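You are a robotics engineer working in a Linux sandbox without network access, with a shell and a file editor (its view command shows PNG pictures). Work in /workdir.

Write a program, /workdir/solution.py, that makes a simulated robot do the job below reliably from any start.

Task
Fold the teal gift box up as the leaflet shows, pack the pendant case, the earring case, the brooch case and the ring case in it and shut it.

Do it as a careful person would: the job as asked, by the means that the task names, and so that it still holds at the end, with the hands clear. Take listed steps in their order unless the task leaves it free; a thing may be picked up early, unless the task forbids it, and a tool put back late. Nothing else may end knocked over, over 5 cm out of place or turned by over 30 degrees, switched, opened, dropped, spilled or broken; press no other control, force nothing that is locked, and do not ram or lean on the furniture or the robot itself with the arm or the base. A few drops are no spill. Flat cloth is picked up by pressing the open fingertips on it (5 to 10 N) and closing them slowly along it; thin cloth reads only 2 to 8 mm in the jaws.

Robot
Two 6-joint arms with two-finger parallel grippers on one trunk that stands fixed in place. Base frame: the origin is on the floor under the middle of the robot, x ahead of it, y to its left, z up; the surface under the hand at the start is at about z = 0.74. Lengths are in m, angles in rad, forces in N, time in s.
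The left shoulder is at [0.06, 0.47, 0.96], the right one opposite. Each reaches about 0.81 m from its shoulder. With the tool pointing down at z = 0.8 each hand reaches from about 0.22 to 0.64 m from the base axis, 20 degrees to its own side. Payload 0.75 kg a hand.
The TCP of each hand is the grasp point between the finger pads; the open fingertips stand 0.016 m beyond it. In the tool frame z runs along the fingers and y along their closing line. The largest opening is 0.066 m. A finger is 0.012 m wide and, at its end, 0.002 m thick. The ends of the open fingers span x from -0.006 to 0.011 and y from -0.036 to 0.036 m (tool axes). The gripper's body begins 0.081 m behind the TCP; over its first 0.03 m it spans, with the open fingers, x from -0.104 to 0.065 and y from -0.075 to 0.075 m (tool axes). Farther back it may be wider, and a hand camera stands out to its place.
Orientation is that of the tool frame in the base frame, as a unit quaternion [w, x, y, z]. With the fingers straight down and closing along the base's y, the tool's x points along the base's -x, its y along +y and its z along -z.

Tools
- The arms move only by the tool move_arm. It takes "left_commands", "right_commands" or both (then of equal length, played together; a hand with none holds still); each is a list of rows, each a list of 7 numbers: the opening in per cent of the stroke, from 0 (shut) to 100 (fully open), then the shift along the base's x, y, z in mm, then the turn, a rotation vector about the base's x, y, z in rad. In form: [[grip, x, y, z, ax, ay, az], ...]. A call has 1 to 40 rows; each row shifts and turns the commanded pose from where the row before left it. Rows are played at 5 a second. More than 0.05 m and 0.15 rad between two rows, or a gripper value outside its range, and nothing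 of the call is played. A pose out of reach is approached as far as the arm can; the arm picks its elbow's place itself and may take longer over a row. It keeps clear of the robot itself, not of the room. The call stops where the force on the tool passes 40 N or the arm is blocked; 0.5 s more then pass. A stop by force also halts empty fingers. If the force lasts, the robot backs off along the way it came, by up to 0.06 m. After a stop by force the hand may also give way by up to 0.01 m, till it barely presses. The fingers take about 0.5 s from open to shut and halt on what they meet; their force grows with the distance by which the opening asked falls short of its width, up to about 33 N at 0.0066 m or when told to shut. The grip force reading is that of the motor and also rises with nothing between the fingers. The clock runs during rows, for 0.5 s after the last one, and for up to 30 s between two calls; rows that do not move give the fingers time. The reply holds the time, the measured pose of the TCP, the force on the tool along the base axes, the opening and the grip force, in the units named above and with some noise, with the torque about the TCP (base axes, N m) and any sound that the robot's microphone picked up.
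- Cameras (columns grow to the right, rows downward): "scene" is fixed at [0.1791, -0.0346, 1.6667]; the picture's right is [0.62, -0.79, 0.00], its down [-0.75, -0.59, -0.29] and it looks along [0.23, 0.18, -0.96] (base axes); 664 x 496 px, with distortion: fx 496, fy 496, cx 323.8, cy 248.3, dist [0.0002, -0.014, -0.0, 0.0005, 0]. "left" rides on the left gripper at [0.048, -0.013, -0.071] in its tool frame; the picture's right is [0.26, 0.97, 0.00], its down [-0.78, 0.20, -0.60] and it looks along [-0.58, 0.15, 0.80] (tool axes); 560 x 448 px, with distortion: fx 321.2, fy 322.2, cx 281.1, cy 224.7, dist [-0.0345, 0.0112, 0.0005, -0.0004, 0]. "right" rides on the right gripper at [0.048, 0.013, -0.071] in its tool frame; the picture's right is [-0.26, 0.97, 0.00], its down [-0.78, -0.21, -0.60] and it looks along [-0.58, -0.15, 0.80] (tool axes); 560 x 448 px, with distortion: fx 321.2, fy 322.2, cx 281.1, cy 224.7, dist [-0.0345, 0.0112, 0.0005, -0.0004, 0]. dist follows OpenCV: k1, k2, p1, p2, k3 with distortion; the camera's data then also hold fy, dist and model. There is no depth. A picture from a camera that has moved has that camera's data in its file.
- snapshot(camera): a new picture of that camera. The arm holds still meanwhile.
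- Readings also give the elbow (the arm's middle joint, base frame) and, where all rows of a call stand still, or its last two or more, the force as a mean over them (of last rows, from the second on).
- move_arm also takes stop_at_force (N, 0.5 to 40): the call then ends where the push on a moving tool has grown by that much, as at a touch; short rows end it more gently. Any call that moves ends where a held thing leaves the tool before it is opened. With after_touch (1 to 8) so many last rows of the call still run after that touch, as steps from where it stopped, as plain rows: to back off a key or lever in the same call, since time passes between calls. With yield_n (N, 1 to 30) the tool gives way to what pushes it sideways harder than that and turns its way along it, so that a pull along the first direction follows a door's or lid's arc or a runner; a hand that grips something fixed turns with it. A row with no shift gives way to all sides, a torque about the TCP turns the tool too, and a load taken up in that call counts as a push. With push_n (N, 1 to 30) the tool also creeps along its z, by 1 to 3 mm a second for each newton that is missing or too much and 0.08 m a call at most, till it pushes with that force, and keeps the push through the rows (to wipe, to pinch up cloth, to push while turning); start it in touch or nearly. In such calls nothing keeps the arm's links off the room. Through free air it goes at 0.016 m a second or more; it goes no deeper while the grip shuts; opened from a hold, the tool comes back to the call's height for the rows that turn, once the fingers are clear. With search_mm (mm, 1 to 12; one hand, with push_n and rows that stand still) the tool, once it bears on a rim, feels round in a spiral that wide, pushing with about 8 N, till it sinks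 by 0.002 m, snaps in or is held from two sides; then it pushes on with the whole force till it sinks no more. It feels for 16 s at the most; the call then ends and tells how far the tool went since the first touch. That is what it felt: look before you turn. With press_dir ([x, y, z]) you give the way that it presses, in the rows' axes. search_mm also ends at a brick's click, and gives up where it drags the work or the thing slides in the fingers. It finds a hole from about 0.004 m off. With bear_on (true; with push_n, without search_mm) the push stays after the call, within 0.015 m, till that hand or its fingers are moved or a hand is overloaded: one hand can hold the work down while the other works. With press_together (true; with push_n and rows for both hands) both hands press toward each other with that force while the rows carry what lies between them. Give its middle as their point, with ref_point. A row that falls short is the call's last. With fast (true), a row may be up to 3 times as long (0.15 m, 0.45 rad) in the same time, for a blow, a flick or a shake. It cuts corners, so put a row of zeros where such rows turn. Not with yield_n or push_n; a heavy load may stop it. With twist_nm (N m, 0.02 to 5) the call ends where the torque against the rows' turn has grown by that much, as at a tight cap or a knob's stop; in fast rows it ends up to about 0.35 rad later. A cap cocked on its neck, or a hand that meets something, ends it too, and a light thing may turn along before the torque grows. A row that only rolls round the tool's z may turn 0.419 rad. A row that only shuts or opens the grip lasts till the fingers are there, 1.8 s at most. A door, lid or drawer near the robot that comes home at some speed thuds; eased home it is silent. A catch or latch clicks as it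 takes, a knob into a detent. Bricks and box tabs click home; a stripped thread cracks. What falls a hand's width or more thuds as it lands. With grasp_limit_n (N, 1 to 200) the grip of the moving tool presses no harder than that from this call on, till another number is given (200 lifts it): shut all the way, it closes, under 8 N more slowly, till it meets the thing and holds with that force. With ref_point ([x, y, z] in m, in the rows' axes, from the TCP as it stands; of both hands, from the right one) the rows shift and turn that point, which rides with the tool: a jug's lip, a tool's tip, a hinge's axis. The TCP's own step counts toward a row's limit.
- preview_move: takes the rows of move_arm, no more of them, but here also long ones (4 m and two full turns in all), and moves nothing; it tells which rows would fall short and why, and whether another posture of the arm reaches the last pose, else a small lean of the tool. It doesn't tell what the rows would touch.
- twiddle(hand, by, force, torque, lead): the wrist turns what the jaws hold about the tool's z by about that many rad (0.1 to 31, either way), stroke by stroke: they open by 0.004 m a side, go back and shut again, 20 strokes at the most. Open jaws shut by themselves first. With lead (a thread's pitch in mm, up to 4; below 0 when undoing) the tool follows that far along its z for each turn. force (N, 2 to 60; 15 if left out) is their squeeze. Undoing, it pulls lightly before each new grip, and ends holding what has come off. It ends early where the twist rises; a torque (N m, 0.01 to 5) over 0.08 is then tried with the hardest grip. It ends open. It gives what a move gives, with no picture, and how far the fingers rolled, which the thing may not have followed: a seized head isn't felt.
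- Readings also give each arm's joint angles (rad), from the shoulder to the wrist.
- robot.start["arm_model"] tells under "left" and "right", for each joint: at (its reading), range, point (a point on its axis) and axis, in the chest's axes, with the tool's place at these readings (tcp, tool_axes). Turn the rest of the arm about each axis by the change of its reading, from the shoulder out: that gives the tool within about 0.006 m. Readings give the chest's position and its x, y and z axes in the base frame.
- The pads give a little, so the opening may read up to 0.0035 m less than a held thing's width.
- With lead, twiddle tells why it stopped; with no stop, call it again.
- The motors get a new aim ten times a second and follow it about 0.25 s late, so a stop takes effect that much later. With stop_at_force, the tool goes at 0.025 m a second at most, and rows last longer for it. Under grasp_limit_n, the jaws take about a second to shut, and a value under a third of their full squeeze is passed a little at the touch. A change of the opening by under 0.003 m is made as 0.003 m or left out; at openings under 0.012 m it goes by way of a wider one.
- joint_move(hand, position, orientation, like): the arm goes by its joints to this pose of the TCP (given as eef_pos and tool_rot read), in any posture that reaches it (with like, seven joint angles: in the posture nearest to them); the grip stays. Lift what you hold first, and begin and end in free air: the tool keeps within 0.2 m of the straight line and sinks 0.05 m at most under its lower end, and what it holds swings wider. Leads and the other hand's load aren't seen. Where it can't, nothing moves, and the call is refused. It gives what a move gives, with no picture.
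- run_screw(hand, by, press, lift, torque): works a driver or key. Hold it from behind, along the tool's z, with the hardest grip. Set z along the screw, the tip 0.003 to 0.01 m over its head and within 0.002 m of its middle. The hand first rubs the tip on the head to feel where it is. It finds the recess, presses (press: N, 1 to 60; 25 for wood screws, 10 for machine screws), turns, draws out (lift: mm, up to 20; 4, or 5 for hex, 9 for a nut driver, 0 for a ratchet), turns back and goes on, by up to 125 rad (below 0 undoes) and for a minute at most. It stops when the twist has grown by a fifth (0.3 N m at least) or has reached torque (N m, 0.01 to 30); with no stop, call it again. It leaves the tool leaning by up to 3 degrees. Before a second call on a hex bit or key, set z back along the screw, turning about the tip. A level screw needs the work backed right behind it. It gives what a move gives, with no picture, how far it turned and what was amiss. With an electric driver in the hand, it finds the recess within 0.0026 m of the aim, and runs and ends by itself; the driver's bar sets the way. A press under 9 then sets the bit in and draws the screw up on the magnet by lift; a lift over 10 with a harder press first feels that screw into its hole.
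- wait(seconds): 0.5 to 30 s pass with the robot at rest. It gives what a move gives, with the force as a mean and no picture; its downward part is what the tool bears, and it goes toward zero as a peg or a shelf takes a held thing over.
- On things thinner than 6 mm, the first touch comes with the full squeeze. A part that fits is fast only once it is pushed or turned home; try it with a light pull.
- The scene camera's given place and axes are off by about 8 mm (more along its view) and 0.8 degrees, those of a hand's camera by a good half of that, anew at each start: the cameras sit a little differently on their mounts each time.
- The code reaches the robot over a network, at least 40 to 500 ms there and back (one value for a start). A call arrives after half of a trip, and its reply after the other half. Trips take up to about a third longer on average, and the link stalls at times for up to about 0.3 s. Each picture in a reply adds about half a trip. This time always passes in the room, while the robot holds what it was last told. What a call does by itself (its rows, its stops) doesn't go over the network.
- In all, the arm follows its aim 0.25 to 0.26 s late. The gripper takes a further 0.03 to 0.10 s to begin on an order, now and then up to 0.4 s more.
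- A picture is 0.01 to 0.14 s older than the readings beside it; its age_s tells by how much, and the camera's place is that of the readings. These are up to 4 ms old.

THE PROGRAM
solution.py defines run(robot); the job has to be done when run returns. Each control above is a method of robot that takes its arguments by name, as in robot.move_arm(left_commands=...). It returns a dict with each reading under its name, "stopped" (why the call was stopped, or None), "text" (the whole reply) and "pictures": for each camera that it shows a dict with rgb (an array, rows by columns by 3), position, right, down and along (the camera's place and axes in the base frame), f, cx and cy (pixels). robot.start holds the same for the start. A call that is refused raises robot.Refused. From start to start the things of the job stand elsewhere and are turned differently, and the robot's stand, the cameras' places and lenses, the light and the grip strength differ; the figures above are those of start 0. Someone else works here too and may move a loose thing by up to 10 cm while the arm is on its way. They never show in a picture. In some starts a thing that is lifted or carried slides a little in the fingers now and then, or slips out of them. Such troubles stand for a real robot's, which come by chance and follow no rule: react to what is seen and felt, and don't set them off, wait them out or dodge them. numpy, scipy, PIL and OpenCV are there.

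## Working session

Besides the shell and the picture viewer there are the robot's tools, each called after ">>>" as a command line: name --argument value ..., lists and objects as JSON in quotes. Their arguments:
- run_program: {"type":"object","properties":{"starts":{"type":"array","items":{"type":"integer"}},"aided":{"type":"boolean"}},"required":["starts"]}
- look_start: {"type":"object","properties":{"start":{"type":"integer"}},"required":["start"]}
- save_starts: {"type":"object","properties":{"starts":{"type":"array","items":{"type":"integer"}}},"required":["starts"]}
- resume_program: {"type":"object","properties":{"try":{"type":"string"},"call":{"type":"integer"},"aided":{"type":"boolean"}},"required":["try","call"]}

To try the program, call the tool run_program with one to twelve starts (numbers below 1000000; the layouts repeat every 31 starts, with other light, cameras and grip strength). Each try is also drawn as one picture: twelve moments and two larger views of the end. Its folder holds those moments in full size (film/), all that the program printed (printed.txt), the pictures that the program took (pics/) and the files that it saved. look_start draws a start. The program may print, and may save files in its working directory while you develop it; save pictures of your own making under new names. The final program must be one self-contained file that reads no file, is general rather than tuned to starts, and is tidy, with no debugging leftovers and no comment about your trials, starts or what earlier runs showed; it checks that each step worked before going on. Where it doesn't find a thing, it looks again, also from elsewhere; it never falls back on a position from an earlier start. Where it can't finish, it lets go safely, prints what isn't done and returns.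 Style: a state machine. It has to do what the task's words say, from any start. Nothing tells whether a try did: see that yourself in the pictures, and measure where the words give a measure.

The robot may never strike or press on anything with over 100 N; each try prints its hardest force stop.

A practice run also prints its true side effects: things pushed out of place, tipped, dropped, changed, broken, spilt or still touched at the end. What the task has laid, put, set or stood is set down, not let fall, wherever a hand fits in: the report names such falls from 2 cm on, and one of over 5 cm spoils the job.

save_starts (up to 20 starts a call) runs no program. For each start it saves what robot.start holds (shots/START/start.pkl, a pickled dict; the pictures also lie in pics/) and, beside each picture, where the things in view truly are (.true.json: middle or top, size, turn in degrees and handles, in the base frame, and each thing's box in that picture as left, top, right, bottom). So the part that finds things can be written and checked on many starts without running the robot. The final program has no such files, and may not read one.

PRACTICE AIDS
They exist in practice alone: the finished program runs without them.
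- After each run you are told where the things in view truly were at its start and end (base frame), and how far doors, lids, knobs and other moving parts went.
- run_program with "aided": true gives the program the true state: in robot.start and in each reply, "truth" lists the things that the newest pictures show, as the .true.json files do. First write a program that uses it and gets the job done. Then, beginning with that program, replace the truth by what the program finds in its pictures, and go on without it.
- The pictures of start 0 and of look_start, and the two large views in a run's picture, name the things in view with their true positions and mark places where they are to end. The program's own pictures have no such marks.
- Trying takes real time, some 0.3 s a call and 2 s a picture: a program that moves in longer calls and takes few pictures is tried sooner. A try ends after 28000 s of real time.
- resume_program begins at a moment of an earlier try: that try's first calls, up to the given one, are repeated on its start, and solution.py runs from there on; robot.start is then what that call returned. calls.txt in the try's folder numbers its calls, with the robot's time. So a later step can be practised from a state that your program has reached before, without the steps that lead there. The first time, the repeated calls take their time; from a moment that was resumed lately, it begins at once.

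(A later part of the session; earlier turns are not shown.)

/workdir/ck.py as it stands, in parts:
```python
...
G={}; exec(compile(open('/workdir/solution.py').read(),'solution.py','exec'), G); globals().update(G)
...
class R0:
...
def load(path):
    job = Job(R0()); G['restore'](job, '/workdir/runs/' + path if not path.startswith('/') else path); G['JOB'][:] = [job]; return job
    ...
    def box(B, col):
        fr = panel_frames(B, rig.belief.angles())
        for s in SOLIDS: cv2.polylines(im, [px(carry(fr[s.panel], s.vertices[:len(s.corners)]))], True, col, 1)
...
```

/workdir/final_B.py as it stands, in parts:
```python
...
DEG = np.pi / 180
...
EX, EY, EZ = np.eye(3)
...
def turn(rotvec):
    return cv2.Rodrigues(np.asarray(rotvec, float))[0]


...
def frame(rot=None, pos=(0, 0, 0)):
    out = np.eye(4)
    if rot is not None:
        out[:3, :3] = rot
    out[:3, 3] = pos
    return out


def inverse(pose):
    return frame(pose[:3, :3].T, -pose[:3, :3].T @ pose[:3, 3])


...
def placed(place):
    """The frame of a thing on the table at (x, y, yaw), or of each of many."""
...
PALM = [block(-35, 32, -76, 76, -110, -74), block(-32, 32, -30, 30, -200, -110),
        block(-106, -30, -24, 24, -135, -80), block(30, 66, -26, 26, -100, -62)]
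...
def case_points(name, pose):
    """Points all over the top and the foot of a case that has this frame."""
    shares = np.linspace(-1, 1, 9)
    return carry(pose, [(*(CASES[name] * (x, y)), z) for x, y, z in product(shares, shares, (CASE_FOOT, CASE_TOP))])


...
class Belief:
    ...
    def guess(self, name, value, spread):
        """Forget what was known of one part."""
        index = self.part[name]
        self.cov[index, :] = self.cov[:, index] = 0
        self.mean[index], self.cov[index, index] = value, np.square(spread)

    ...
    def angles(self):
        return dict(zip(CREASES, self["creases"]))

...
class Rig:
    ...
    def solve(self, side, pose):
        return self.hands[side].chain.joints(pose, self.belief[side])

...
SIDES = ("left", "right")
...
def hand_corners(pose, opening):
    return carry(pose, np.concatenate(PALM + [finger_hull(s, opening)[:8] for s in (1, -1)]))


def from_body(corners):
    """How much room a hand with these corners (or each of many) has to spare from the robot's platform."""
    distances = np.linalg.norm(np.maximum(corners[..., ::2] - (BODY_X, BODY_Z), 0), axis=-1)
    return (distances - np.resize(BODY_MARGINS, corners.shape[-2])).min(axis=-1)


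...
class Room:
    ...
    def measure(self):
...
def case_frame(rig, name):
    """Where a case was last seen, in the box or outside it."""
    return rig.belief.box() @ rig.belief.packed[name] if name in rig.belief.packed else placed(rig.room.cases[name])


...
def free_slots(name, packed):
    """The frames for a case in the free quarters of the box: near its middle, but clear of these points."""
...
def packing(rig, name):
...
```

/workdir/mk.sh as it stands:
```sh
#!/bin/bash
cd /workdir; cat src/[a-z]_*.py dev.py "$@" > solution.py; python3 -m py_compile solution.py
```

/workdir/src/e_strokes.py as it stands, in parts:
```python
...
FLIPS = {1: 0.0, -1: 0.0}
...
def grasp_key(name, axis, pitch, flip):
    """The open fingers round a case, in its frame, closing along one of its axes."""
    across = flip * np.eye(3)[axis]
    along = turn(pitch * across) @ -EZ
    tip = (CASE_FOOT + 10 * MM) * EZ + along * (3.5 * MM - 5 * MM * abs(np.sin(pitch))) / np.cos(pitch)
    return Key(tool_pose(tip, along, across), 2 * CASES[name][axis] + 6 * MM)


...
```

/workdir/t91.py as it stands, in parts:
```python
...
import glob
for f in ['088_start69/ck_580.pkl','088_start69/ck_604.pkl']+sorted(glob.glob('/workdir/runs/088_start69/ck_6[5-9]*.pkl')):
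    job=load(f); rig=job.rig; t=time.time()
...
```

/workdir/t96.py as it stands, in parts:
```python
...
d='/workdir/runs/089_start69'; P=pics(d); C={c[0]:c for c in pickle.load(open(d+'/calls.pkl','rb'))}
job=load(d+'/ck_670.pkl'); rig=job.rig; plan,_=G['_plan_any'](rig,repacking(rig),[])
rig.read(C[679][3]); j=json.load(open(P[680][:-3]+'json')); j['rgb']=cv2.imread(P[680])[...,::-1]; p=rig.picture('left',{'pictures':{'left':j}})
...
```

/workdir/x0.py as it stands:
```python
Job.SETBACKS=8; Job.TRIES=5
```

```bash
cd /workdir; sed -n 1,361p src/d_plan.py
```

```text
# ---------------------------------------------------------------- room for the hands and the box

class Hull:
    """A convex piece of the hand as half-spaces, with points along its edges."""

    def __init__(self, corners):
        hull = ConvexHull(corners)
        planes = np.unique(hull.equations.round(6), axis=0)
        self.normals, self.offsets = planes[:, :3], -planes[:, 3]
        on = abs(corners @ self.normals.T - self.offsets) < 1e-5
        self.points = np.concatenate([
            np.linspace(corners[i], corners[j], int(np.linalg.norm(corners[i] - corners[j]) / (2 * MM)) + 2)
            for i, j in combinations(hull.vertices, 2) if (on[i] & on[j]).sum() >= 2])

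    def distance(self, points):
        return (points @ self.normals.T - self.offsets).max(axis=-1)


FINGERS = {s: Hull(finger_hull(s, 0.0)) for s in (1, -1)}
PALM_HULLS = [Hull(part) for part in PALM]
# The hand as balls (x, y, z, radius); those of the fingers move apart with them.
PALM_BALLS = np.array([(0, y, -92, 40) for y in (-50, 0, 50)] + [(0, 0, z, 42) for z in (-140, -190)]
                      + [(-78, 0, -107, 40), (46, 0, -82, 32)]) * MM
FINGER_BALLS = np.array([(4, 2, 6, 11), (2, 7, -14, 18), (0, 14, -45, 27)]) * MM
BODY_X, BODY_Z = 0.182, 0.836              # the robot's own platform reaches this far and this high
BODY_MARGINS = np.repeat([6, 38, 6, 12], [16, 4, 12, 16]) * MM     # for each corner of a hand; its motor needs more
SIDES = ("left", "right")
OTHER = {"left": "right", "right": "left"}


def finger_points(finger, opening):
    return FINGERS[finger].points + finger * opening / 2 * EY


def hand_balls(pose, opening):
    balls = np.concatenate([PALM_BALLS] + [(FINGER_BALLS + (0, opening / 2, 0, 0)) * (1, s, 1, 1) for s in (1, -1)])
    return np.c_[carry(pose, balls[:, :3]), balls[:, 3]]


def balls_apart(a, b):
    """The least gap between two sets of balls; b may be a stack of such sets."""
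    gaps = cdist(a[:, :3], b.reshape(-1, 4)[:, :3]) - a[:, 3:] - b.reshape(-1, 4)[:, 3]
    return gaps.min(axis=0).reshape(b.shape[:-1]).min(axis=-1)


def hand_corners(pose, opening):
    return carry(pose, np.concatenate(PALM + [finger_hull(s, opening)[:8] for s in (1, -1)]))


def from_body(corners):
    """How much room a hand with these corners (or each of many) has to spare from the robot's platform."""
    distances = np.linalg.norm(np.maximum(corners[..., ::2] - (BODY_X, BODY_Z), 0), axis=-1)
    return (distances - np.resize(BODY_MARGINS, corners.shape[-2])).min(axis=-1)


def card_points(angles, panels=PANELS):
    """Points all over these panels, in the box frame."""
    frames = panel_frames(np.eye(4), angles)
    return np.concatenate([np.empty((0, 3))] + [carry(frames[s.panel], s.cloud) for s in SOLIDS if s.panel in panels])


def clearance(pose, opening, for_palm, for_fingers):
    """The least gap from a hand's palm to one set of points on the card and from its fingers to another."""
    palm, fingers = (carry(inverse(pose), points) for points in (for_palm, for_fingers))
    palm, fingers = palm[palm[:, 2] < -0.05], fingers[(abs(fingers) < 0.08).all(axis=1)]
    gaps = [hull.distance(palm) for hull in PALM_HULLS]
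    gaps += [hull.distance(fingers - s * opening / 2 * EY) for s, hull in FINGERS.items()]
    return np.concatenate(gaps).min(initial=0.02) - CARD / 2


class Room:
    """Which of the table is bare, and how high the things on the rest of it may be."""

    CELL, CORNER, SHAPE = 5 * MM, np.array([0.0, -0.7]), (190, 300)
    TALL, BESIDE, LOW = 0.13, 0.05, 0.022
    NEAR, FAR = 0.27, 0.6                      # things stand beyond the first of these, tall ones beyond the second
    TRAY = 0.072                               # how far the tray reaches from a case on it

    def __init__(self):
        self.cells = np.c_[np.indices(self.SHAPE).reshape(2, -1).T * self.CELL + self.CORNER,
                           np.full(np.prod(self.SHAPE), TABLE_Z)]
        self.bare = np.zeros(len(self.cells), bool)
        self.edge = 0.35                       # the table is known to come at least this near to the robot
        self.cases = {}                        # where each case was last seen outside the box
        self.hints = defaultdict(list)         # where something like a case showed, but not well enough
        self.measure()

    def see(self, belief, picture):
        """Any picture can show that the table is bare; only the one from above, that something stands on it."""
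        pose = belief.camera(picture)
        pixels, depth = picture.pixels(pose, self.cells)
        seen = (depth > 0.05) & picture.inside(pixels) & ~picture.at(belief.hidden(picture, pose, 6), pixels)
        seen &= ~picture.at(picture.is_teal, pixels)
        colour = np.log(picture.at(picture.rgb, pixels) + 4)
        tint = colour[:, ::2] - colour[:, 1:2]
        near_card = cKDTree(belief.card()).query(self.cells, distance_upper_bound=0.05)[0]
        wood = seen & (near_card > 0.015) & (near_card < 0.05) & (tint[:, 0] - tint[:, 1] > 0.3)
        if wood.sum() > 50:
            table = np.linalg.norm(tint - np.median(tint[wood], axis=0), axis=1) < 0.2
            self.bare |= seen & table
            if picture.camera == "scene":
                self.bare &= ~seen | table | (colour.max(axis=1) < np.median(colour[wood, 0]) - 0.6)
            else:
                self.edge = self.cells[self.patches(seen & table, 8).ravel() > 0, 0].min(initial=self.edge)
        self.bare |= near_card < 9 * MM
        self.measure()

    def patches(self, marked, width):
        """A map of the marked cells, without what is narrower than 4 cells along x or so many along y."""
        return cv2.morphologyEx(marked.reshape(self.SHAPE).astype(np.uint8), cv2.MORPH_OPEN, np.ones((4, width)),
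                                borderValue=0)

    def measure(self):
        taken = self.patches(~self.bare & (self.cells[:, 0] > max(self.NEAR, self.edge + 0.01)), 4)
        heights = np.where(self.cells[:, 0] > self.FAR, self.TALL, self.BESIDE)
        from_cases = cdist(self.cells[:, :2], np.reshape([*self.cases.values()], (-1, 3))[:, :2]).min(axis=1, initial=1)
        heights[from_cases < 0.11] = self.LOW
        self.heights = cv2.dilate(taken * heights.reshape(self.SHAPE), np.ones((5, 5), np.uint8))
        outside, inside = (cv2.distanceTransform(mask, cv2.DIST_L2, 5) for mask in (1 - taken, taken))
        self.distances = np.minimum((outside - inside) * self.CELL, from_cases.reshape(self.SHAPE) - self.TRAY)

    def at(self, grid, points):
        index = np.round((points[..., :2] - self.CORNER) / self.CELL).astype(int)
        return grid[np.clip(index[..., 0], 0, self.SHAPE[0] - 1), np.clip(index[..., 1], 0, self.SHAPE[1] - 1)]

    def hand_fits(self, corners):
        """Whether a hand with these corners (or each of many) is clear of the things around and of the robot."""
        height = self.at(self.heights, corners)
        return ((corners[..., 2] > TABLE_Z + height + 0.01) | (height == 0)).all(axis=-1) & (from_body(corners) > 0)


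# ---------------------------------------------------------------- choosing a stroke, an arm and a place
# Strokes are given in the box frame, so that they follow the box when it is seen to have moved.

class Stroke:
    """One way to do a step: make(angles) gives its keys for the creases as they are."""

    def __init__(self, make, angles, cost=0.0, sides=SIDES):
        self.make, self.cost, self.sides = make, cost, sides
        keys = make(angles)
        self.keys = [keys[i] for i in np.unique(np.linspace(0, len(keys) - 1, 7).round().astype(int))]
        self.poses = np.array([key.pose for key in self.keys])
        self.wrists = self.poses[:, :3, 3] - Chain.HAND * self.poses[:, :3, 2]
        self.corners = np.concatenate([hand_corners(key.pose, key.opening) for key in self.keys])
        self.balls = np.array([hand_balls(key.pose, key.opening) for key in self.keys])
        tips = np.array([carry(key.pose, TIP) for key in self.keys])
        self.low_tips = tips[tips[:, 2] <= max(0.05, tips[:, 2].min())]

    def is_clear(self, touched):
        """Whether the hand keeps off the table and the card; the fingers may touch the named panels."""
        rest = [name for name in PANELS if name not in touched]
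        return all(hand_corners(key.pose, 0.0)[:8 * len(PALM), 2].min() > 0.015
                   and clearance(key.pose, key.opening, card_points(key.angles), card_points(key.angles, rest)) > 2 * MM
                   for key in self.keys)

    def ease(self, rig, side, boxes, tried=()):
        """How well an arm can play the stroke with the box in each of these frames; -inf where it cannot.

        It counts against a posture if it is like one that was tried before. The fingers work only over the table.
        """
        chain = rig.hands[side].chain
        q = chain.joints(boxes[:, None] @ self.poses) - rig.belief[side][:6]
        room = chain.room(q).min(axis=1)
        able = (side in self.sides) & (room > 0.08) & (abs(np.diff(q, axis=1)).max(axis=(1, 2), initial=0) < 1.5)
        inland = spread_over(boxes, self.low_tips)[..., 0].min(axis=1) - rig.room.edge
        able &= inland > 0.012
        alike = sum(abs(q[:, -1] - posture).max(axis=1) < 0.3 for hand, posture in tried if hand == side)
        cost = self.cost + 0.08 * alike + 5 * np.maximum(0.035 - inland, 0)
        ease = np.where(able, np.minimum(room, 0.4) - cost, -np.inf)
        corners = spread_over(boxes[able], self.corners)
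        ease[able] -= np.where(rig.room.hand_fits(corners), 15 * np.maximum(0.016 - from_body(corners), 0), np.inf)
        return ease


def pressing(spot, lean, heading, spin, angles):
    """The key at which the shut fingers stand on a spot of the box frame."""
    rot = turn(heading * EZ) @ turn(lean * EY) @ turn(spin * EZ) @ DOWN
    tip = np.r_[finger_hull(1, 0)[:4], finger_hull(-1, 0)[:4]]
    low = tip[tip @ rot[2] < (tip @ rot[2]).min() + 0.3 * MM].mean(axis=0)
    return [Key(frame(rot, spot - rot @ low), 0.0, angles=angles)]


def lifted(pose, distance):
    """A pose on the way off a hold, which leads up and then back along the fingers."""
    rise = min(distance, 0.018)
    return shifted(pose, rise * EZ - (distance - rise) * pose[:3, 2])


def laid_over(pose, edge):
    """The pose, shifted so that the shut fingers lie across an edge along x, their tips reaching beyond it."""
    pose = shifted(pose, (edge[1] + 6 * MM - carry(pose, finger_hull(1, 0)[:4] * (1, 0, 1))[:, 1].min()) * EY)
    points = carry(pose, np.r_[finger_points(1, 0), finger_points(-1, 0)])
    over = points[abs(points[:, 1] - edge[1]) < MM]
    return shifted(pose, (edge - over[over[:, 2].argmin()]) * (1, 0, 1))


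def leaning(wall, spot, lean, heading, spin, angles):
    """The key at which the shut fingers, from outside, lie across a wall's top at a spot of its inner edge."""
    about = frame(np.c_[-PANELS[wall].axis, np.cross(PANELS[wall].axis, EZ), EZ])
    spot = carry(inverse(about), spot)
    return [key._replace(pose=about @ laid_over(key.pose, spot)) for key in pressing(spot, lean, heading, spin, angles)]


TILTS = [(0, 0), *product((22, 43), range(0, 360, 30))]
RIM = np.array([0, -58.4, 44])             # the inner edge of the latched front wall's top, in mm
RIM_TILTS = list(product((45, 55), range(-150, -29, 15)))


def holds_on(spots, stages, wall=None):
    """Ways to press on one of these spots (in mm), flat or on a wall, that keep clear of the card in these stages."""
    spots = np.array(list(spots)) * MM
    make, tilts = (partial(leaning, wall), RIM_TILTS) if wall else (pressing, TILTS)
    points = np.concatenate([card_points(angles) for angles in stages])
    points = points[points[:, 2] > spots[0, 2] + 3 * MM]
    holds = [Stroke(partial(make, spot, lean * DEG, heading * DEG, spin * DEG), stages[0], lean / 300)
             for spot, (lean, heading), spin in product(spots, tilts, (0, 90, 180, 270))]
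    return [hold for hold in holds if hold.corners[:8 * len(PALM), 2].min() > 0.015
            and clearance(hold.poses[0], 0.0, points, points) > 4 * MM]


# A task is one step of the job: the strokes that could do it, the procedure that plays one, and up to two lists of
# holds for the other hand: of the first it needs one all through the stroke, of the second one at its end.
SPANS = slice(None), slice(-1, None)
Task = namedtuple("Task", "name creases strokes holds perform")
Plan = namedtuple("Plan", "score task side stroke holds index", defaults=(None,) * 5)


def standing_walls(angles):
    walls = [name for name in ("left side", "right side") if 60 * DEG < angles[name] < 110 * DEG]
    return walls + ["front"] if is_latched(angles) else walls


def is_latched(angles):
    return angles["front"] > 78 * DEG and angles["top"] + angles["inner"] > 140 * DEG


def footprint(angles):
    """Points round the box as it is seen from above, in the box frame."""
    cell, half = 3 * MM, 100
    mask = np.zeros((2 * half,) * 2, np.uint8)
    mask[tuple(np.round(card_points(angles)[:, 1::-1] / cell).astype(int).T + half)] = 1
    mask = cv2.morphologyEx(mask, cv2.MORPH_CLOSE, np.ones((7, 7), np.uint8))
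    rim = max(cv2.findContours(mask, cv2.RETR_EXTERNAL, cv2.CHAIN_APPROX_NONE)[0], key=len)[::4, 0]
    return np.c_[(rim - half) * cell, np.zeros(len(rim))]


class Places:
    """The places to which the box can be slid without touching anything or tipping off the table, and the way to each."""

    STEP = np.array([0.015, 0.015, 10 * DEG])
    WEIGHT = np.array([(0, 0, 0), (0, 0.065, 0)])       # the centre of its weight lies between these, shut and open

    def __init__(self, rig, margin):
        now, may_turn = rig.belief["place"], standing_walls(rig.belief.angles())
        counts = [np.arange(np.ceil((low - at) / step), (high - at) / step)
                  for low, high, at, step in zip((0.27, -0.05), (0.56, 0.42), now, self.STEP)]
        counts = [np.union1d(steps, [0]) for steps in counts] + [np.arange(-19, 20) if may_turn else [0]]
        cells = np.stack(np.meshgrid(*counts, indexing="ij"), axis=-1)
        self.places, here = now + cells * self.STEP, (cells == 0).all(axis=-1)
        boxes = placed(self.places.reshape(-1, 3))
        rim = spread_over(boxes, footprint(rig.belief.angles()))
        space = np.minimum(rig.room.at(rig.room.distances, rim), rim[..., 0] - BODY_X - 6 * MM)
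        space = space.min(axis=1).reshape(here.shape)
        inland = spread_over(boxes, self.WEIGHT)[..., 0].min(axis=1).reshape(here.shape) - rig.room.edge
        space[inland < min(0.055, inland[here][0])] = -np.inf
        self.steps = np.where(here, 0.0, np.inf)
        for step in range(1, here.size):
            free = space >= min(margin, space[here][0] + 3 * MM * (step - 2))
            reached = binary_dilation(np.isfinite(self.steps), np.ones((3, 3, 3))) & free & np.isinf(self.steps)
            if not reached.any():
                break
            self.steps[reached] = step
        self.cells = np.argwhere(np.isfinite(self.steps))
        self.boxes = placed(self.places[tuple(self.cells.T)])
        self.costs = 0.03 * self.steps[tuple(self.cells.T)]

    def way(self, index):
        cell, home, way = self.cells[index], np.argwhere(self.steps == 0)[0], []
        while self.steps[tuple(cell)] > 0:
            way.insert(0, self.places[tuple(cell)])
            nearer = self.cells[(abs(self.cells - cell).max(axis=1) == 1)
                                & (self.steps[tuple(self.cells.T)] < self.steps[tuple(cell)])]
            aim = cell + (home - cell) / self.steps[tuple(cell)]
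            cell = min(nearer, key=lambda near: np.linalg.norm(near - aim))
        return way


def arms_cross(left, right):
    """Whether with the wrists at these points one hand would stand in the way of the other's forearm."""
    crossed = left[..., 1] < right[..., 1] - 0.06
    for side, own, other in (("left", left, right), ("right", right, left)):
        way, apart = unit((Chain(side).shoulder - own)[..., :2]), (other - own)[..., :2]
        along = (apart * way).sum(axis=-1)
        crossed |= (along > 0) & ((apart ** 2).sum(axis=-1) - along ** 2 < 0.085 ** 2)
    return crossed


def crowding(stroke, span, others):
    """The cost of each of some other hands being close to a part of a stroke; infinite where they would touch."""
    apart = balls_apart(np.concatenate(stroke.balls[span]), others)
    return np.where(apart > -0.005, 40 * np.maximum(0.008 - apart, 0), np.inf)


def best_plan(rig, task, boxes, costs=0.0):
    """The best arm, stroke and holds for a task, with the box in one of these frames."""
    best, tried = Plan(-np.inf), rig.tried[task.name]
    if not (task.strokes and all(task.holds)):
        return best
    balls = [np.array([np.concatenate(hold.balls) for hold in holds]) for holds in task.holds]
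    for late in range(1, len(balls)):          # the hand has to come down to this hold beside the other
        above = [hand_balls(shifted(lifted(hold.poses[0], 0.04), 0.02 * EZ), 0) for hold in task.holds[late]]
        balls[late] = np.concatenate([balls[late], above], axis=1)
    wrists = [np.array([hold.wrists[-1:] for hold in holds]) for holds in task.holds]
    crowded = [[crowding(stroke, span, group) for group, span in zip(balls, SPANS)] for stroke in task.strokes]
    for side in SIDES:
        ease = np.array([stroke.ease(rig, side, boxes, tried) for stroke in task.strokes]) - costs
        places = np.argsort(-ease.max(axis=0))[:1500]
        places = places[np.isfinite(ease.max(axis=0)[places])]
        holding = [np.array([hold.ease(rig, OTHER[side], boxes[places], tried) for hold in holds]) for holds in task.holds]
        for stroke, own, rows in zip(task.strokes, ease[:, places], crowded):
            tables = [table - row[:, None] for row, table in zip(rows, holding)]
            hope = 0.6 * own + 0.4 * np.min([table.max(axis=0) for table in tables] or [own], axis=0)
            for j in np.argsort(-hope)[:200]:
                if hope[j] <= best.score:
                    break
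                box, columns = boxes[places[j]], []
                for table, theirs, span in zip(tables, wrists, SPANS):
                    pair = {side: carry(box, stroke.wrists[span]), OTHER[side]: carry(box, theirs)}
                    columns.append(np.where(arms_cross(**pair).any(axis=1), -np.inf, table[:, j]))
                score = 0.6 * own[j] + 0.4 * min([column.max() for column in columns] or [own[j]])
                if score > best.score:
                    best = Plan(score, task, side, stroke,
                                [holds[column.argmax()] for holds, column in zip(task.holds, columns)], places[j])
    return best


def is_near(a, b, distance, angle):
    return (np.array(gap(a, b)) < (distance, angle)).all()


def plan_any(rig, makers, aims):
    """A plan for one of some tasks, and the way along which to slide the box first if that makes it much easier.

    A box that has been slid already stays where it is if it can, and all but at its aim it counts as there.
    """
    tasks, best, box = [], Plan(-np.inf), rig.belief.box()
    here = np.array([box] + [aim for aim in aims if is_near(aim, box, 6 * MM, 2.5 * DEG)])
    for make in makers:
        tasks.append(make())
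        best = max(best, best_plan(rig, tasks[-1], here, 0.1 * np.arange(len(here))), key=lambda plan: plan.score)
        if best.score > (-1.0 if aims else 0.05):
            return best, []
    for margin, enough in ((0.01, 0.0), (0.0, -np.inf), (-0.012, -np.inf), (-0.025, -np.inf)):
        places = Places(rig, margin)
        moved = max((best_plan(rig, task, places.boxes, places.costs) for task in tasks), key=lambda plan: plan.score)
        plan, way = (moved, places.way(moved.index)) if moved.score > best.score + 0.06 else (best, [])
        if plan.score > enough:
            return plan, way
    raise Trouble(f"no hand finds a way to {tasks[0].name}")
```

```bash
cd /workdir; grep -n "SPRUNG" -r src; sed -n '/^def is_down/,/^def lies_inside/p' src/a_geom.py; sed -n '/    def scan/,/    def search/p' src/b_vision.py;  sed -n '/    def agreement/,/    def /p' src/b_vision.py; cat t94.py; cat ck.py; cat runs/090_start202/printed.txt; cat runs/090_start206/printed.txt | head -5
```

```text
src/a_geom.py:255:SPRUNG = {"back": 54 * DEG, "lid": 56 * DEG}        # where a lid comes to rest that was pressed down but did not stay
src/g_steps.py:477:        expect(belief, **SPRUNG)
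src/b_vision.py:140:        states = [angles, {**angles, **SPRUNG}] if is_down(angles) and self.spread("lid")[0] > 5 * DEG else [angles]
src/b_vision.py:313:        grid += [tuple(map(SPRUNG.get, creases, believed))] if is_down(angles) else []
def is_down(angles):
    """Whether the lid is so far down that its flap is behind the front wall."""
    return angles["back"] > 80 * DEG and angles["back"] + angles["lid"] > 168 * DEG


def panel_frames(floor, angles):
    """For each panel, the motion from the flat blank to where it is now."""
    frames = {"floor": floor}
    for name in CREASES:
        panel = PANELS[name]
        frames[name] = frames[panel.parent] @ swing(panel.pivot, panel.axis * angles.get(name, 0.0))
    return frames


def hinged_on(name):
    """The creases between the floor and this panel."""
    return [] if name == "floor" else hinged_on(PANELS[name].parent) + [name]


def borne_by(creases):
    """The panels that move with any of these creases."""
    return [name for name in CREASES if set(creases) & set(hinged_on(name))]


def with_top(angles):
    """These angles and that of the wall top, which is too narrow to see and goes with the inner wall's."""
    if "inner" not in angles:
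        return angles
    return {**angles, "top": np.interp(angles["inner"] / DEG, (0, 30, 65, 98), (0, 15, 20, 81)) * DEG}


class Solid:
    """A convex slab of the blank as half-spaces, with points along its edges."""

    def __init__(self, panel, part, hole=False):
        self.panel = panel
        self.corners = np.array([corner[:2] for corner in part]) * MM
        ahead = np.roll(self.corners, -1, axis=0) - self.corners
        out = unit(np.c_[ahead[:, 1], -ahead[:, 0], np.zeros(len(part))])
        self.normals = np.r_[[EZ, -EZ], out]
        self.offsets = np.r_[CARD + hole * 1e-4, 0.0, (out[:, :2] * self.corners).sum(axis=1)]
        self.teal = np.array([not hole] * 2 + [len(corner) > 2 for corner in part])
        self.vertices = np.array([(*corner, z) for z in (0, CARD) for corner in self.corners])
        points, tangents = [], []
        for start, step in zip(self.corners, ahead):
            length = np.linalg.norm(step)
            count = int((length - 3 * MM) / (4 * MM))
            for share in 0.5 + (np.arange(count) - (count - 1) / 2) * 4 * MM / length:
                for z in (CARD,) if hole else (0.0, CARD):
                    points.append((*(start + share * step), z))
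                    tangents.append((*(step / length), 0.0))
        self.points, self.tangents = np.reshape(points, (-1, 3)), np.reshape(tangents, (-1, 3))
        spans = zip(self.corners.min(axis=0), self.corners.max(axis=0))
        grid = np.array([(*spot, 0) for spot in product(*(np.arange(low, high, 9 * MM)[1:] for low, high in spans))])
        grid = grid.reshape(-1, 3)
        within = grid[(grid @ self.normals.T <= self.offsets).all(axis=1)]
        self.cloud = np.r_[within, self.points[::4], self.vertices[:len(part)]] + CARD / 2 * EZ


SOLIDS = ([Solid(name, part) for name, panel in PANELS.items() for part in panel.parts]
          + [Solid("floor", part, hole=True) for part in PANELS["floor"].holes])
OUTLINE_ENDS = np.cumsum([len(solid.corners) for solid in SOLIDS])[:-1]


def cast(frames, origin, rays, solids=SOLIDS):
    """For each ray: the depth of the first hit on the blank, and whether that spot is teal."""
    depth, teal = np.full(len(rays), np.inf), np.zeros(len(rays), bool)
    for solid in solids:
        pose = frames[solid.panel]
        normals = solid.normals @ pose[:3, :3].T
        slope = rays @ normals.T
        reach = (solid.offsets + normals @ (pose[:3, 3] - origin)) / np.where(abs(slope) < 1e-9, 1e-9, slope)
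        entry = np.where(slope <= -1e-9, reach, -np.inf)
        first = entry.max(axis=1)
        hit = (first < np.where(slope > -1e-9, reach, np.inf).min(axis=1)) & (first > 0) & (first < depth)
        depth[hit], teal[hit] = first[hit], solid.teal[entry[hit].argmax(axis=1)]
    return depth, teal


# ---------------------------------------------------------------- the cases
# A case's frame: origin under its middle, x along its length.

CASES = {"pendant case": np.array([27, 20]) * MM, "earring case": np.array([23, 18]) * MM,
         "brooch case": np.array([25, 18]) * MM, "ring case": np.array([18, 18]) * MM}       # half sizes
CASE_FOOT, CASE_TOP = 3.5 * MM, 20.5 * MM  # over the table, on the tray as on the floor of the box
INSIDE = np.array([75, 54]) * MM           # half the space that the shut lid's wings and flap leave free
INSIDE_MIDDLE = np.array([0, 1.6]) * MM


def case_points(name, pose):
    """Points all over the top and the foot of a case that has this frame."""
    shares = np.linspace(-1, 1, 9)
    return carry(pose, [(*(CASES[name] * (x, y)), z) for x, y, z in product(shares, shares, (CASE_FOOT, CASE_TOP))])


def lies_inside(name, pose):
    def scan(self, picture, creases):
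        """The angles of some creases that best explain a picture.

        Each comes with its leads over any angle far from it and over the believed one, as shares of the panel's size
        in the picture.
        """
        pose, box, angles = self.camera(picture), self.box(), self.angles()
        moving = [s for s in SOLIDS if s.panel in borne_by(with_top(dict.fromkeys(creases, 0.0)))]
        ranges = [np.arange(0, self.FARTHEST.get(name, 135) + 1, 3) * DEG for name in creases]
        believed = tuple(np.clip(angles[name], 0, fine[-1]) for name, fine in zip(creases, ranges))
        grid = [believed, *product(*(fine[:34:(1, 2, 6)[len(creases) - 1]] for fine in ranges))]
        grid += [tuple(LATCHED[name] * DEG for name in creases)] if {"front", "inner"} == set(creases) else []
        grid += [tuple(map(SPRUNG.get, creases, believed))] if is_down(angles) else []

        def frames(state):
            return panel_frames(box, {**angles, **with_top(dict(zip(creases, state)))})

        swept = [carry(frames(state)[s.panel], s.vertices) for state in grid + [ranges[0][-1:]] for s in moving]
        pixels = np.clip(picture.pixels(pose, np.concatenate(swept))[0], -4000, 4000)
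        region = cv2.fillConvexPoly(np.zeros(picture.teal.shape, np.uint8), cv2.convexHull(pixels.astype(np.int32)), 1)
        pixels = np.argwhere((cv2.dilate(region, np.ones((9, 9), np.uint8)) > 0) & ~self.hidden(picture, pose, 7))[:, ::-1]
        stride = max(1.0, len(pixels) / 8000)
        pixels = pixels[np.random.default_rng(0).permutation(len(pixels))[:8000]]
        rays, evidence = picture.rays(pose, pixels), stride * picture.at(picture.evidence, pixels)
        behind, teal_behind = cast(self.frames(), pose[:3, 3], rays, [s for s in SOLIDS if s not in moving])

        def score(state):
            depth, teal = cast(frames(state), pose[:3, 3], rays, moving)
            return evidence @ np.where(depth < behind, teal, teal_behind)

        tried = {state: score(state) for state in grid}
        for i in list(range(len(creases))) * 2:
            best = max(tried, key=tried.get)
            tried.update({state: score(state) for angle in ranges[i]
                          for state in [(*best[:i], angle, *best[i + 1:])] if state not in tried})
        states, scores, readings = np.array(list(tried)), np.array(list(tried.values())), {}
        best = states[scores.argmax()]
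        for name, angle, before, values in zip(creases, best, believed, states.T):
            solid = next(s for s in moving if s.panel == name)
            depth = picture.pixels(pose, carry(frames(best)[name], solid.vertices))[1].mean()
            size = ConvexHull(solid.corners).volume * picture.focal.prod() / depth ** 2
            rivals = abs(values - angle) > 13 * DEG, abs(values - before) < 7 * DEG
            readings[name] = angle, *((scores.max() - scores[rival].max()) / size for rival in rivals)
        return readings

    def outline_score(self, looks, place, angles):
        """How well the blank's silhouette covers the teal of some pictures and nothing else."""
        frames = panel_frames(placed(place), angles)
        corners = np.concatenate([carry(frames[s.panel], s.vertices[len(s.corners):]) for s in SOLIDS])
        score = 0.0
        for picture, pose, evidence in looks:
            pixels = np.clip(picture.pixels(pose, corners)[0], -4000, 4000) * (16 / self.COARSE) - 7
            mask = np.zeros(evidence.shape, np.uint8)
            for polygon in np.split(pixels.astype(np.int32), OUTLINE_ENDS):
                cv2.fillConvexPoly(mask, polygon, 1, shift=4)
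            score += cv2.mean(evidence, mask)[0] * cv2.countNonZero(mask)
        return score

    def search(self, pictures, reach, creases=()):
    def agreement(self, picture, panels):
        """How many edge points of these panels show in a picture where they are expected, and of how many."""
        pose = self.camera(picture)
        pixels, across, _ = self.box_edges(picture, self.hidden(picture, pose, 7), panels)
        if not len(pixels):
            return 0, 0
        allowed = 1 + 0.5 * MM * picture.focal[0] / gap(pose, self.box())[0]
        offset, found = picture.falling_edges(picture.teal, pixels, across, np.full(len(pixels), allowed + 1),
                                              0.12 * picture.level)
        return (found & (abs(offset) < allowed)).sum(), len(pixels)

    def fit_box(self, picture, without=()):
from ck import *
import glob,json,re,os
from multiprocessing import Pool
def pic(rig,d,n,cam):
    snaps=[c[0] for c in pickle.load(open(d+'/calls.pkl','rb')) if c[1]=='snapshot']
    fs=sorted((f for f in glob.glob(d+'/pics/*.png') if not os.path.basename(f).startswith('000')),key=lambda f:int(os.path.basename(f).split('_')[0]))[-len(snaps):]
    f=fs[snaps.index(n)]; assert cam in f
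    j=json.load(open(f[:-3]+'json')); j['rgb']=cv2.imread(f)[...,::-1]
    return rig.picture(cam,{'pictures':{cam:j}})
def one(d):
    out=[]; L=open(d+'/log.txt').read().split('\n'); C={c[0]:c for c in pickle.load(open(d+'/calls.pkl','rb'))}
    for i,l in enumerate(L):
        m=re.match(r' *(\d+) PLAN \d+s pack the (\w+ case) (\w+) (\S+) \[\] \[\]  $',l)
        if not m or 'PLAN' in L[i+1]: continue
        name,side=m[2],m[3]
        try:
            if 'case' not in L[i+1] or 'grip' not in L[i+2] or 'look' not in L[i+3]: continue
            n0,ng,n1=[int(L[i+k].split()[0]) for k in (1,2,3)]
            ck=max(k for k in (int(f.split('_')[-1][:-4]) for f in glob.glob(d+'/ck_*.pkl')) if k<=int(m[1]))
            job=load('%s/ck_%d.pkl'%(d,ck)); rig=job.rig; B=rig.belief
            rig.read(C[n0-1][3]); p=pic(rig,d,n0,side); pl=np.array([float(x) for x in re.search(r'\[([^\]]+)\]',L[i+1])[1].split()])*(MM,MM,DEG)
            rig.read(C[ng][3]); T0=rig.pose(side); ac=T0[:3,1]; a=np.arctan2(ac[1],ac[0]); pl[2]+=(a-pl[2]+np.pi/4)%(np.pi/2)-np.pi/4
            axis=int(abs(np.sin(a-pl[2]))>0.5); pitch=np.arcsin(-T0[:3,2]@np.cross(EZ,ac)); cands=[grasp_key(name,axis,pt*DEG,fl).pose for pt in (0,-15,15,-28,28,-40,40) for fl in (1,-1)]
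            gp=min(cands,key=lambda g:gap(placed(pl)@g,T0)[1]); inhand=inverse(gp); along=abs(np.cross(EZ,gp[:3,1])).round(); pitch=round(np.degrees(np.arcsin(gp[2,0])))
            rig.read(C[n1-1][3]); p=pic(rig,d,n1,side); B.loaded=side; B.disturb(1.5*MM); ok=G['_take_in'](B,p,searches=())
            held=rig.pose(side)@inhand; t0=time.time(); pl,sc=find_slide(B,p,name,held,along); t0=time.time()-t0
            t=C[n1][3]['truth']; t=t['things'] if isinstance(t,dict) else t; T={x['name']:x for x in t}; b=T['teal gift box']; x=T[name]
            tr=turn(-b['yaw']*DEG*EZ)@(np.array(x['centre'])-b['centre']); ty=(x['yaw']-b['yaw'])
            def err(F):
                F=inverse(B.box())@F; c=carry(F,np.array([0,0,.012])); return [*((c-tr-(0,0,.001))*1000).round().astype(int).tolist(),round((place_of(F)[2]/DEG-ty+45)%90-45)]
            out.append('%s %d %s %s box%s nominal %s seen %s sc %.2f tilt %s off %s p%d'%(d[-7:],n1,name[:4],side[0],ok is not None,err(held),err(held@frame(pos=pl)) if sc else None,sc,x['tilt'],None if not sc else (pl*1000).round(),pitch))
        except Exception as e: out.append(repr(e))
    return out
with Pool(6) as P:
    for o in P.map(one,sorted(glob.glob('/workdir/runs/088_start*'))+['/workdir/runs/089_start69']): print('\n'.join(o))
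import sys, pickle, numpy as np, cv2, time
G={}; exec(compile(open('/workdir/solution.py').read(),'solution.py','exec'), G); globals().update(G)
import lib
class R0:
    def __init__(s): s.start = lib.start(0); s.n = 0; s.truth = {}; s.Refused = RuntimeError
def load(path):
    job = Job(R0()); G['restore'](job, '/workdir/runs/' + path if not path.startswith('/') else path); G['JOB'][:] = [job]; return job
def drawmap(job, places=None, extra=()):
    rig = job.rig; room = rig.room; k = 3
    im = np.full(room.SHAPE + (3,), 255, np.uint8); im[~room.bare.reshape(room.SHAPE)] = 200
    im[room.distances < 0] = (120, 120, 120); im[room.heights > 0.1] //= 2
    im = cv2.resize(im, None, fx=k, fy=k, interpolation=cv2.INTER_NEAREST)
    def px(p): q = (np.asarray(p)[..., :2] - room.CORNER) / room.CELL * k; return np.round(q[..., ::-1]).astype(np.int32)
    def box(B, col):
        fr = panel_frames(B, rig.belief.angles())
        for s in SOLIDS: cv2.polylines(im, [px(carry(fr[s.panel], s.vertices[:len(s.corners)]))], True, col, 1)
    if places is not None:
        for b in places.boxes: cv2.circle(im, tuple(px(b[:3, 3]).tolist()), 2, (0, 160, 255), -1)
    box(rig.belief.box(), (128, 128, 0))
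    for B in extra: box(B, (0, 0, 255))
    for n, p in room.cases.items(): cv2.circle(im, tuple(px(p).tolist()), 8, (0, 0, 200), 1)
    cv2.line(im, tuple(px(np.array([BODY_X, -1])).tolist()), tuple(px(np.array([BODY_X, 1])).tolist()), (255, 0, 0), 1)
    return im[::-1, ::-1][90:-60, 90:-270]
The box is folded, packed and shut.
Setback: no hand finds a way to pack the brooch case.
Setback: no hand finds a way to pack the brooch case.
Setback: no hand finds a way to pack the brooch case.
Setback: no hand finds a way to pack the brooch case.
Setback: no hand finds a way to pack the brooch case.
```

```bash
cd /workdir; ./mk.sh x0.py; cat > t97.py <<'E'
from ck import *
job=load('088_start69/ck_604.pkl'); rig=job.rig; B=rig.belief
print({k:round(v/DEG) for k,v in B.angles().items()}, B['place'], B.packed.keys(), rig.room.cases, rig.room.edge)
B.guess('place',np.array([0.307,0.125,-36*DEG]),[1e-3,1e-3,.01])
B.packed.clear()
B.packed['pendant case']=inverse(B.box())@placed(np.array([0.322,0.084,-36*DEG]))
B.packed['earring case']=inverse(B.box())@placed(np.array([0.268,0.129,-36*DEG]))
room=rig.room; room.bare[:]=True; room.cases.clear(); room.cases['brooch case']=np.array([.285,-.139,68*DEG]); room.cases['ring case']=np.array([.311,-.062,79*DEG]); room.measure()
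name='brooch case'; case=case_frame(rig,name)
around=case_points('ring case',placed(room.cases['ring case']))
for axis,pitch,skew,flip in product((0,1),(0,-15,15,-28,28,-40,40),(0,-22,22),FLIPS):
    grasp=grasp_key(name,axis,pitch*DEG,flip); needed = grasp.opening / np.cos(skew*DEG) + 0.015 * abs(np.tan(skew*DEG))
    pose=case@frame(turn(skew*DEG*EZ))@grasp.pose
    r=[round(float(rig.hands[s].chain.room(rig.solve(s,pose))),2) for s in SIDES]
    fb=from_body(hand_corners(pose,0)[:8*len(PALM)])
    if max(r)>0 and fb>-0.01: print(axis,pitch,skew,flip,r,round(needed,3),round(float(fb),3))
t=packing(rig,name); print(len(t.strokes), len(free_slots(name,np.reshape([case_points(o, at) for o, at in B.packed.items()], (-1, 3)))))
t0=time.time()
try: print(G['_plan_any'](rig,[partial(packing,rig,name)],[]))
except Exception as e: print(repr(e))
print(time.time()-t0)
E
python t97.py; sed -n '/^def grasp_key/,$p' src/e_strokes.py; ls runs/090_start206 runs/090_start206/film; ls runs/090_start206/pics | tail -8
```

```text
{'front': 89, 'top': 84, 'inner': 96, 'back': 30, 'lid': -1, 'flap': 62, 'right side': 89, 'right front ear': 90, 'right back ear': 90, 'right wing': 102, 'left side': 89, 'left front ear': 90, 'left back ear': 88, 'left wing': 96} [ 0.3  0.1 -1.2] dict_keys(['pendant case', 'earring case']) {'brooch case': array([ 0.4, -0.2,  2.2]), 'ring case': array([ 0.3, -0.1,  0.8]), 'earring case': array([ 0.4, -0.1,  2.1]), 'pendant case': array([ 0.4, -0.1,  2.3])} 0.20500000000000002
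0 0 0 1 [-1.0, 0.61] 0.056 0.03
0 0 -22 1 [-1.0, 0.61] 0.066 0.024
0 0 22 1 [-1.0, 0.62] 0.066 0.035
0 -15 0 1 [-1.0, 0.6] 0.056 0.009
0 -15 0 -1 [-1.0, 0.65] 0.056 0.003
0 -15 -22 1 [-0.08, 0.65] 0.066 0.008
0 -15 -22 -1 [-1.0, 0.62] 0.066 0.008
0 -15 22 1 [-1.0, 0.46] 0.066 0.012
0 -15 22 -1 [-1.0, 0.6] 0.066 0.004
0 15 0 1 [-1.0, 0.64] 0.056 0.05
0 15 -22 1 [-1.0, 0.62] 0.066 0.042
0 15 22 1 [-1.0, 0.59] 0.066 0.057
0 -28 0 1 [0.05, 0.66] 0.056 -0.006
0 -28 0 -1 [-1.0, 0.57] 0.056 0.031
0 -28 -22 1 [0.19, 0.58] 0.066 -0.004
0 -28 -22 -1 [-1.0, 0.65] 0.066 0.034
0 -28 22 1 [-1.0, 0.47] 0.066 -0.006
0 -28 22 -1 [-1.0, 0.48] 0.066 0.035
0 28 0 1 [-1.0, 0.56] 0.056 0.071
0 28 -22 1 [-1.0, 0.64] 0.066 0.057
0 28 22 1 [-1.0, 0.48] 0.066 0.079
0 -40 0 1 [0.12, 0.59] 0.056 -0.006
0 -40 0 -1 [-1.0, 0.48] 0.056 0.057
0 -40 -22 1 [0.26, 0.49] 0.066 -0.006
0 -40 -22 -1 [-1.0, 0.58] 0.066 0.055
0 -40 22 1 [-1.0, 0.6] 0.066 -0.006
0 -40 22 -1 [-1.0, 0.38] 0.066 0.063
0 40 0 1 [-1.0, 0.46] 0.056 0.091
0 40 -22 1 [-1.0, 0.56] 0.066 0.07
0 40 22 1 [-1.0, 0.36] 0.066 0.101
1 0 0 1 [-1.0, 0.62] 0.042 0.016
1 0 0 -1 [-1.0, 0.16] 0.042 0.003
1 0 -22 1 [-1.0, 0.62] 0.051 0.023
1 0 22 1 [-1.0, 0.62] 0.051 0.021
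1 0 22 -1 [-1.0, 0.55] 0.051 0.021
1 -15 0 1 [-1.0, 0.24] 0.042 0.008
1 -15 0 -1 [-1.0, 0.1] 0.042 0.024
1 -15 -22 1 [-1.0, 0.23] 0.051 0.008
1 -15 -22 -1 [-1.0, 0.01] 0.051 0.008
1 -15 22 1 [-1.0, 0.33] 0.051 0.021
1 -15 22 -1 [-0.04, 0.38] 0.051 0.021
1 15 0 1 [-1.0, 0.54] 0.042 0.026
1 15 0 -1 [-1.0, 0.22] 0.042 -0.006
1 15 -22 1 [-1.0, 0.54] 0.051 0.04
1 15 22 1 [0.03, 0.56] 0.051 0.021
1 15 22 -1 [-1.0, 0.32] 0.051 0.021
1 -28 0 1 [-1.0, 0.02] 0.042 0.002
1 -28 0 -1 [0.1, 0.08] 0.042 0.032
1 -28 22 1 [-1.0, 0.25] 0.051 0.021
1 -28 22 -1 [0.2, 0.32] 0.051 0.021
1 28 0 1 [0.12, 0.39] 0.042 0.034
1 28 -22 1 [-1.0, 0.39] 0.051 0.055
1 28 22 1 [0.22, 0.42] 0.051 0.021
1 28 22 -1 [-1.0, 0.25] 0.051 0.021
1 -40 0 1 [-1.0, 0.11] 0.042 -0.006
1 -40 0 -1 [0.17, 0.08] 0.042 0.038
1 -40 -22 1 [-1.0, 0.12] 0.051 -0.006
1 -40 22 1 [-1.0, 0.41] 0.051 0.021
1 -40 22 -1 [0.28, 0.3] 0.051 0.021
1 40 0 1 [0.17, 0.22] 0.042 0.04
1 40 -22 1 [-0.14, 0.22] 0.051 0.068
1 40 22 1 [0.28, 0.27] 0.051 0.021
1 40 22 -1 [-1.0, 0.43] 0.051 0.021
52 4
(Plan(score=np.float64(0.09436265255963446), task=Task(name='pack the brooch case', creases=[], strokes=[<Transfer object at 0x7f91515b3ee0>, <Transfer object at 0x7f914ede0050>, <Transfer object at 0x7f914ede0100>, <Transfer object at 0x7f914ede01b0>, <Transfer object at 0x7f914ede0260>, <Transfer object at 0x7f914ede0310>, <Transfer object at 0x7f914ede03c0>, <Transfer object at 0x7f914ede0470>, <Transfer object at 0x7f914ede0520>, <Transfer object at 0x7f914ede05d0>, <Transfer object at 0x7f914ede0680>, <Transfer object at 0x7f914ede0730>, <Transfer object at 0x7f914ede07e0>, <Transfer object at 0x7f914ede0890>, <Transfer object at 0x7f914ede0940>, <Transfer object at 0x7f914ede09f0>, <Transfer object at 0x7f914ede0aa0>, <Transfer object at 0x7f914ede0b50>,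 <Transfer object at 0x7f914ede0c00>, <Transfer object at 0x7f914ede0cb0>, <Transfer object at 0x7f914ede0d60>, <Transfer object at 0x7f914ede0e10>, <Transfer object at 0x7f914ede0ec0>, <Transfer object at 0x7f914ede0f70>, <Transfer object at 0x7f914ede1020>, <Transfer object at 0x7f914ede10d0>, <Transfer object at 0x7f914ede1180>, <Transfer object at 0x7f914ede1230>, <Transfer object at 0x7f914ede12e0>, <Transfer object at 0x7f914ede1390>, <Transfer object at 0x7f914ede1440>, <Transfer object at 0x7f914ede14f0>, <Transfer object at 0x7f914ede15a0>, <Transfer object at 0x7f914ede1650>, <Transfer object at 0x7f914ede1700>, <Transfer object at 0x7f914ede17b0>, <Transfer object at 0x7f914ede1860>, <Transfer object at 0x7f914ede1910>, <Transfer object at 0x7f914ede19c0>, <Transfer object at 0x7f914ede1a70>, <Transfer object at 0x7f914ede1b20>, <Transfer object at 0x7f914ede1bd0>, <Transfer object at 0x7f914ede1c80>, <Transfer object at 0x7f914ede1d30>, <Transfer object at 0x7f914ede1de0>, <Transfer object at 0x7f914ede1e90>, <Transfer object at 0x7f914ede1f40>, <Transfer object at 0x7f914ede1ff0>, <Transfer object at 0x7f914ede20a0>, <Transfer object at 0x7f914ede2150>, <Transfer object at 0x7f914ede2200>, <Transfer object at 0x7f914ede22b0>], holds=[], perform=functools.partial(<function pack at 0x7f91512fa160>, 'brooch case')), side='right', stroke=<Transfer object at 0x7f914ede0c00>, holds=[], index=np.int64(0)), [])
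0.15739750862121582
def grasp_key(name, axis, pitch, flip):
    """The open fingers round a case, in its frame, closing along one of its axes."""
    across = flip * np.eye(3)[axis]
    along = turn(pitch * across) @ -EZ
    tip = (CASE_FOOT + 10 * MM) * EZ + along * (3.5 * MM - 5 * MM * abs(np.sin(pitch))) / np.cos(pitch)
    return Key(tool_pose(tip, along, across), 2 * CASES[name][axis] + 6 * MM)


def setting_keys(slot, grasp, angles):
    """The fingers bring a case down onto its place in the box."""
    return [Key(shifted(slot @ grasp.pose, height * EZ), grasp.opening, angles=angles) for height in (0.05, 0.025, 0.0)]
runs/090_start206:
calls.txt
film
film.png
pics
printed.txt
solution.py

runs/090_start206/film:
00_0s.png
01_265s.png
02_874s.png
03_1359s.png
04_1508s.png
05_1582s.png
06_1655s.png
07_1695s.png
08_1739s.png
09_1773s.png
10_1803s.png
11_1834s.png
908_scene.json
908_scene.png
913_scene.json
913_scene.png
915_left.json
915_left.png
917_scene.json
917_scene.png
```

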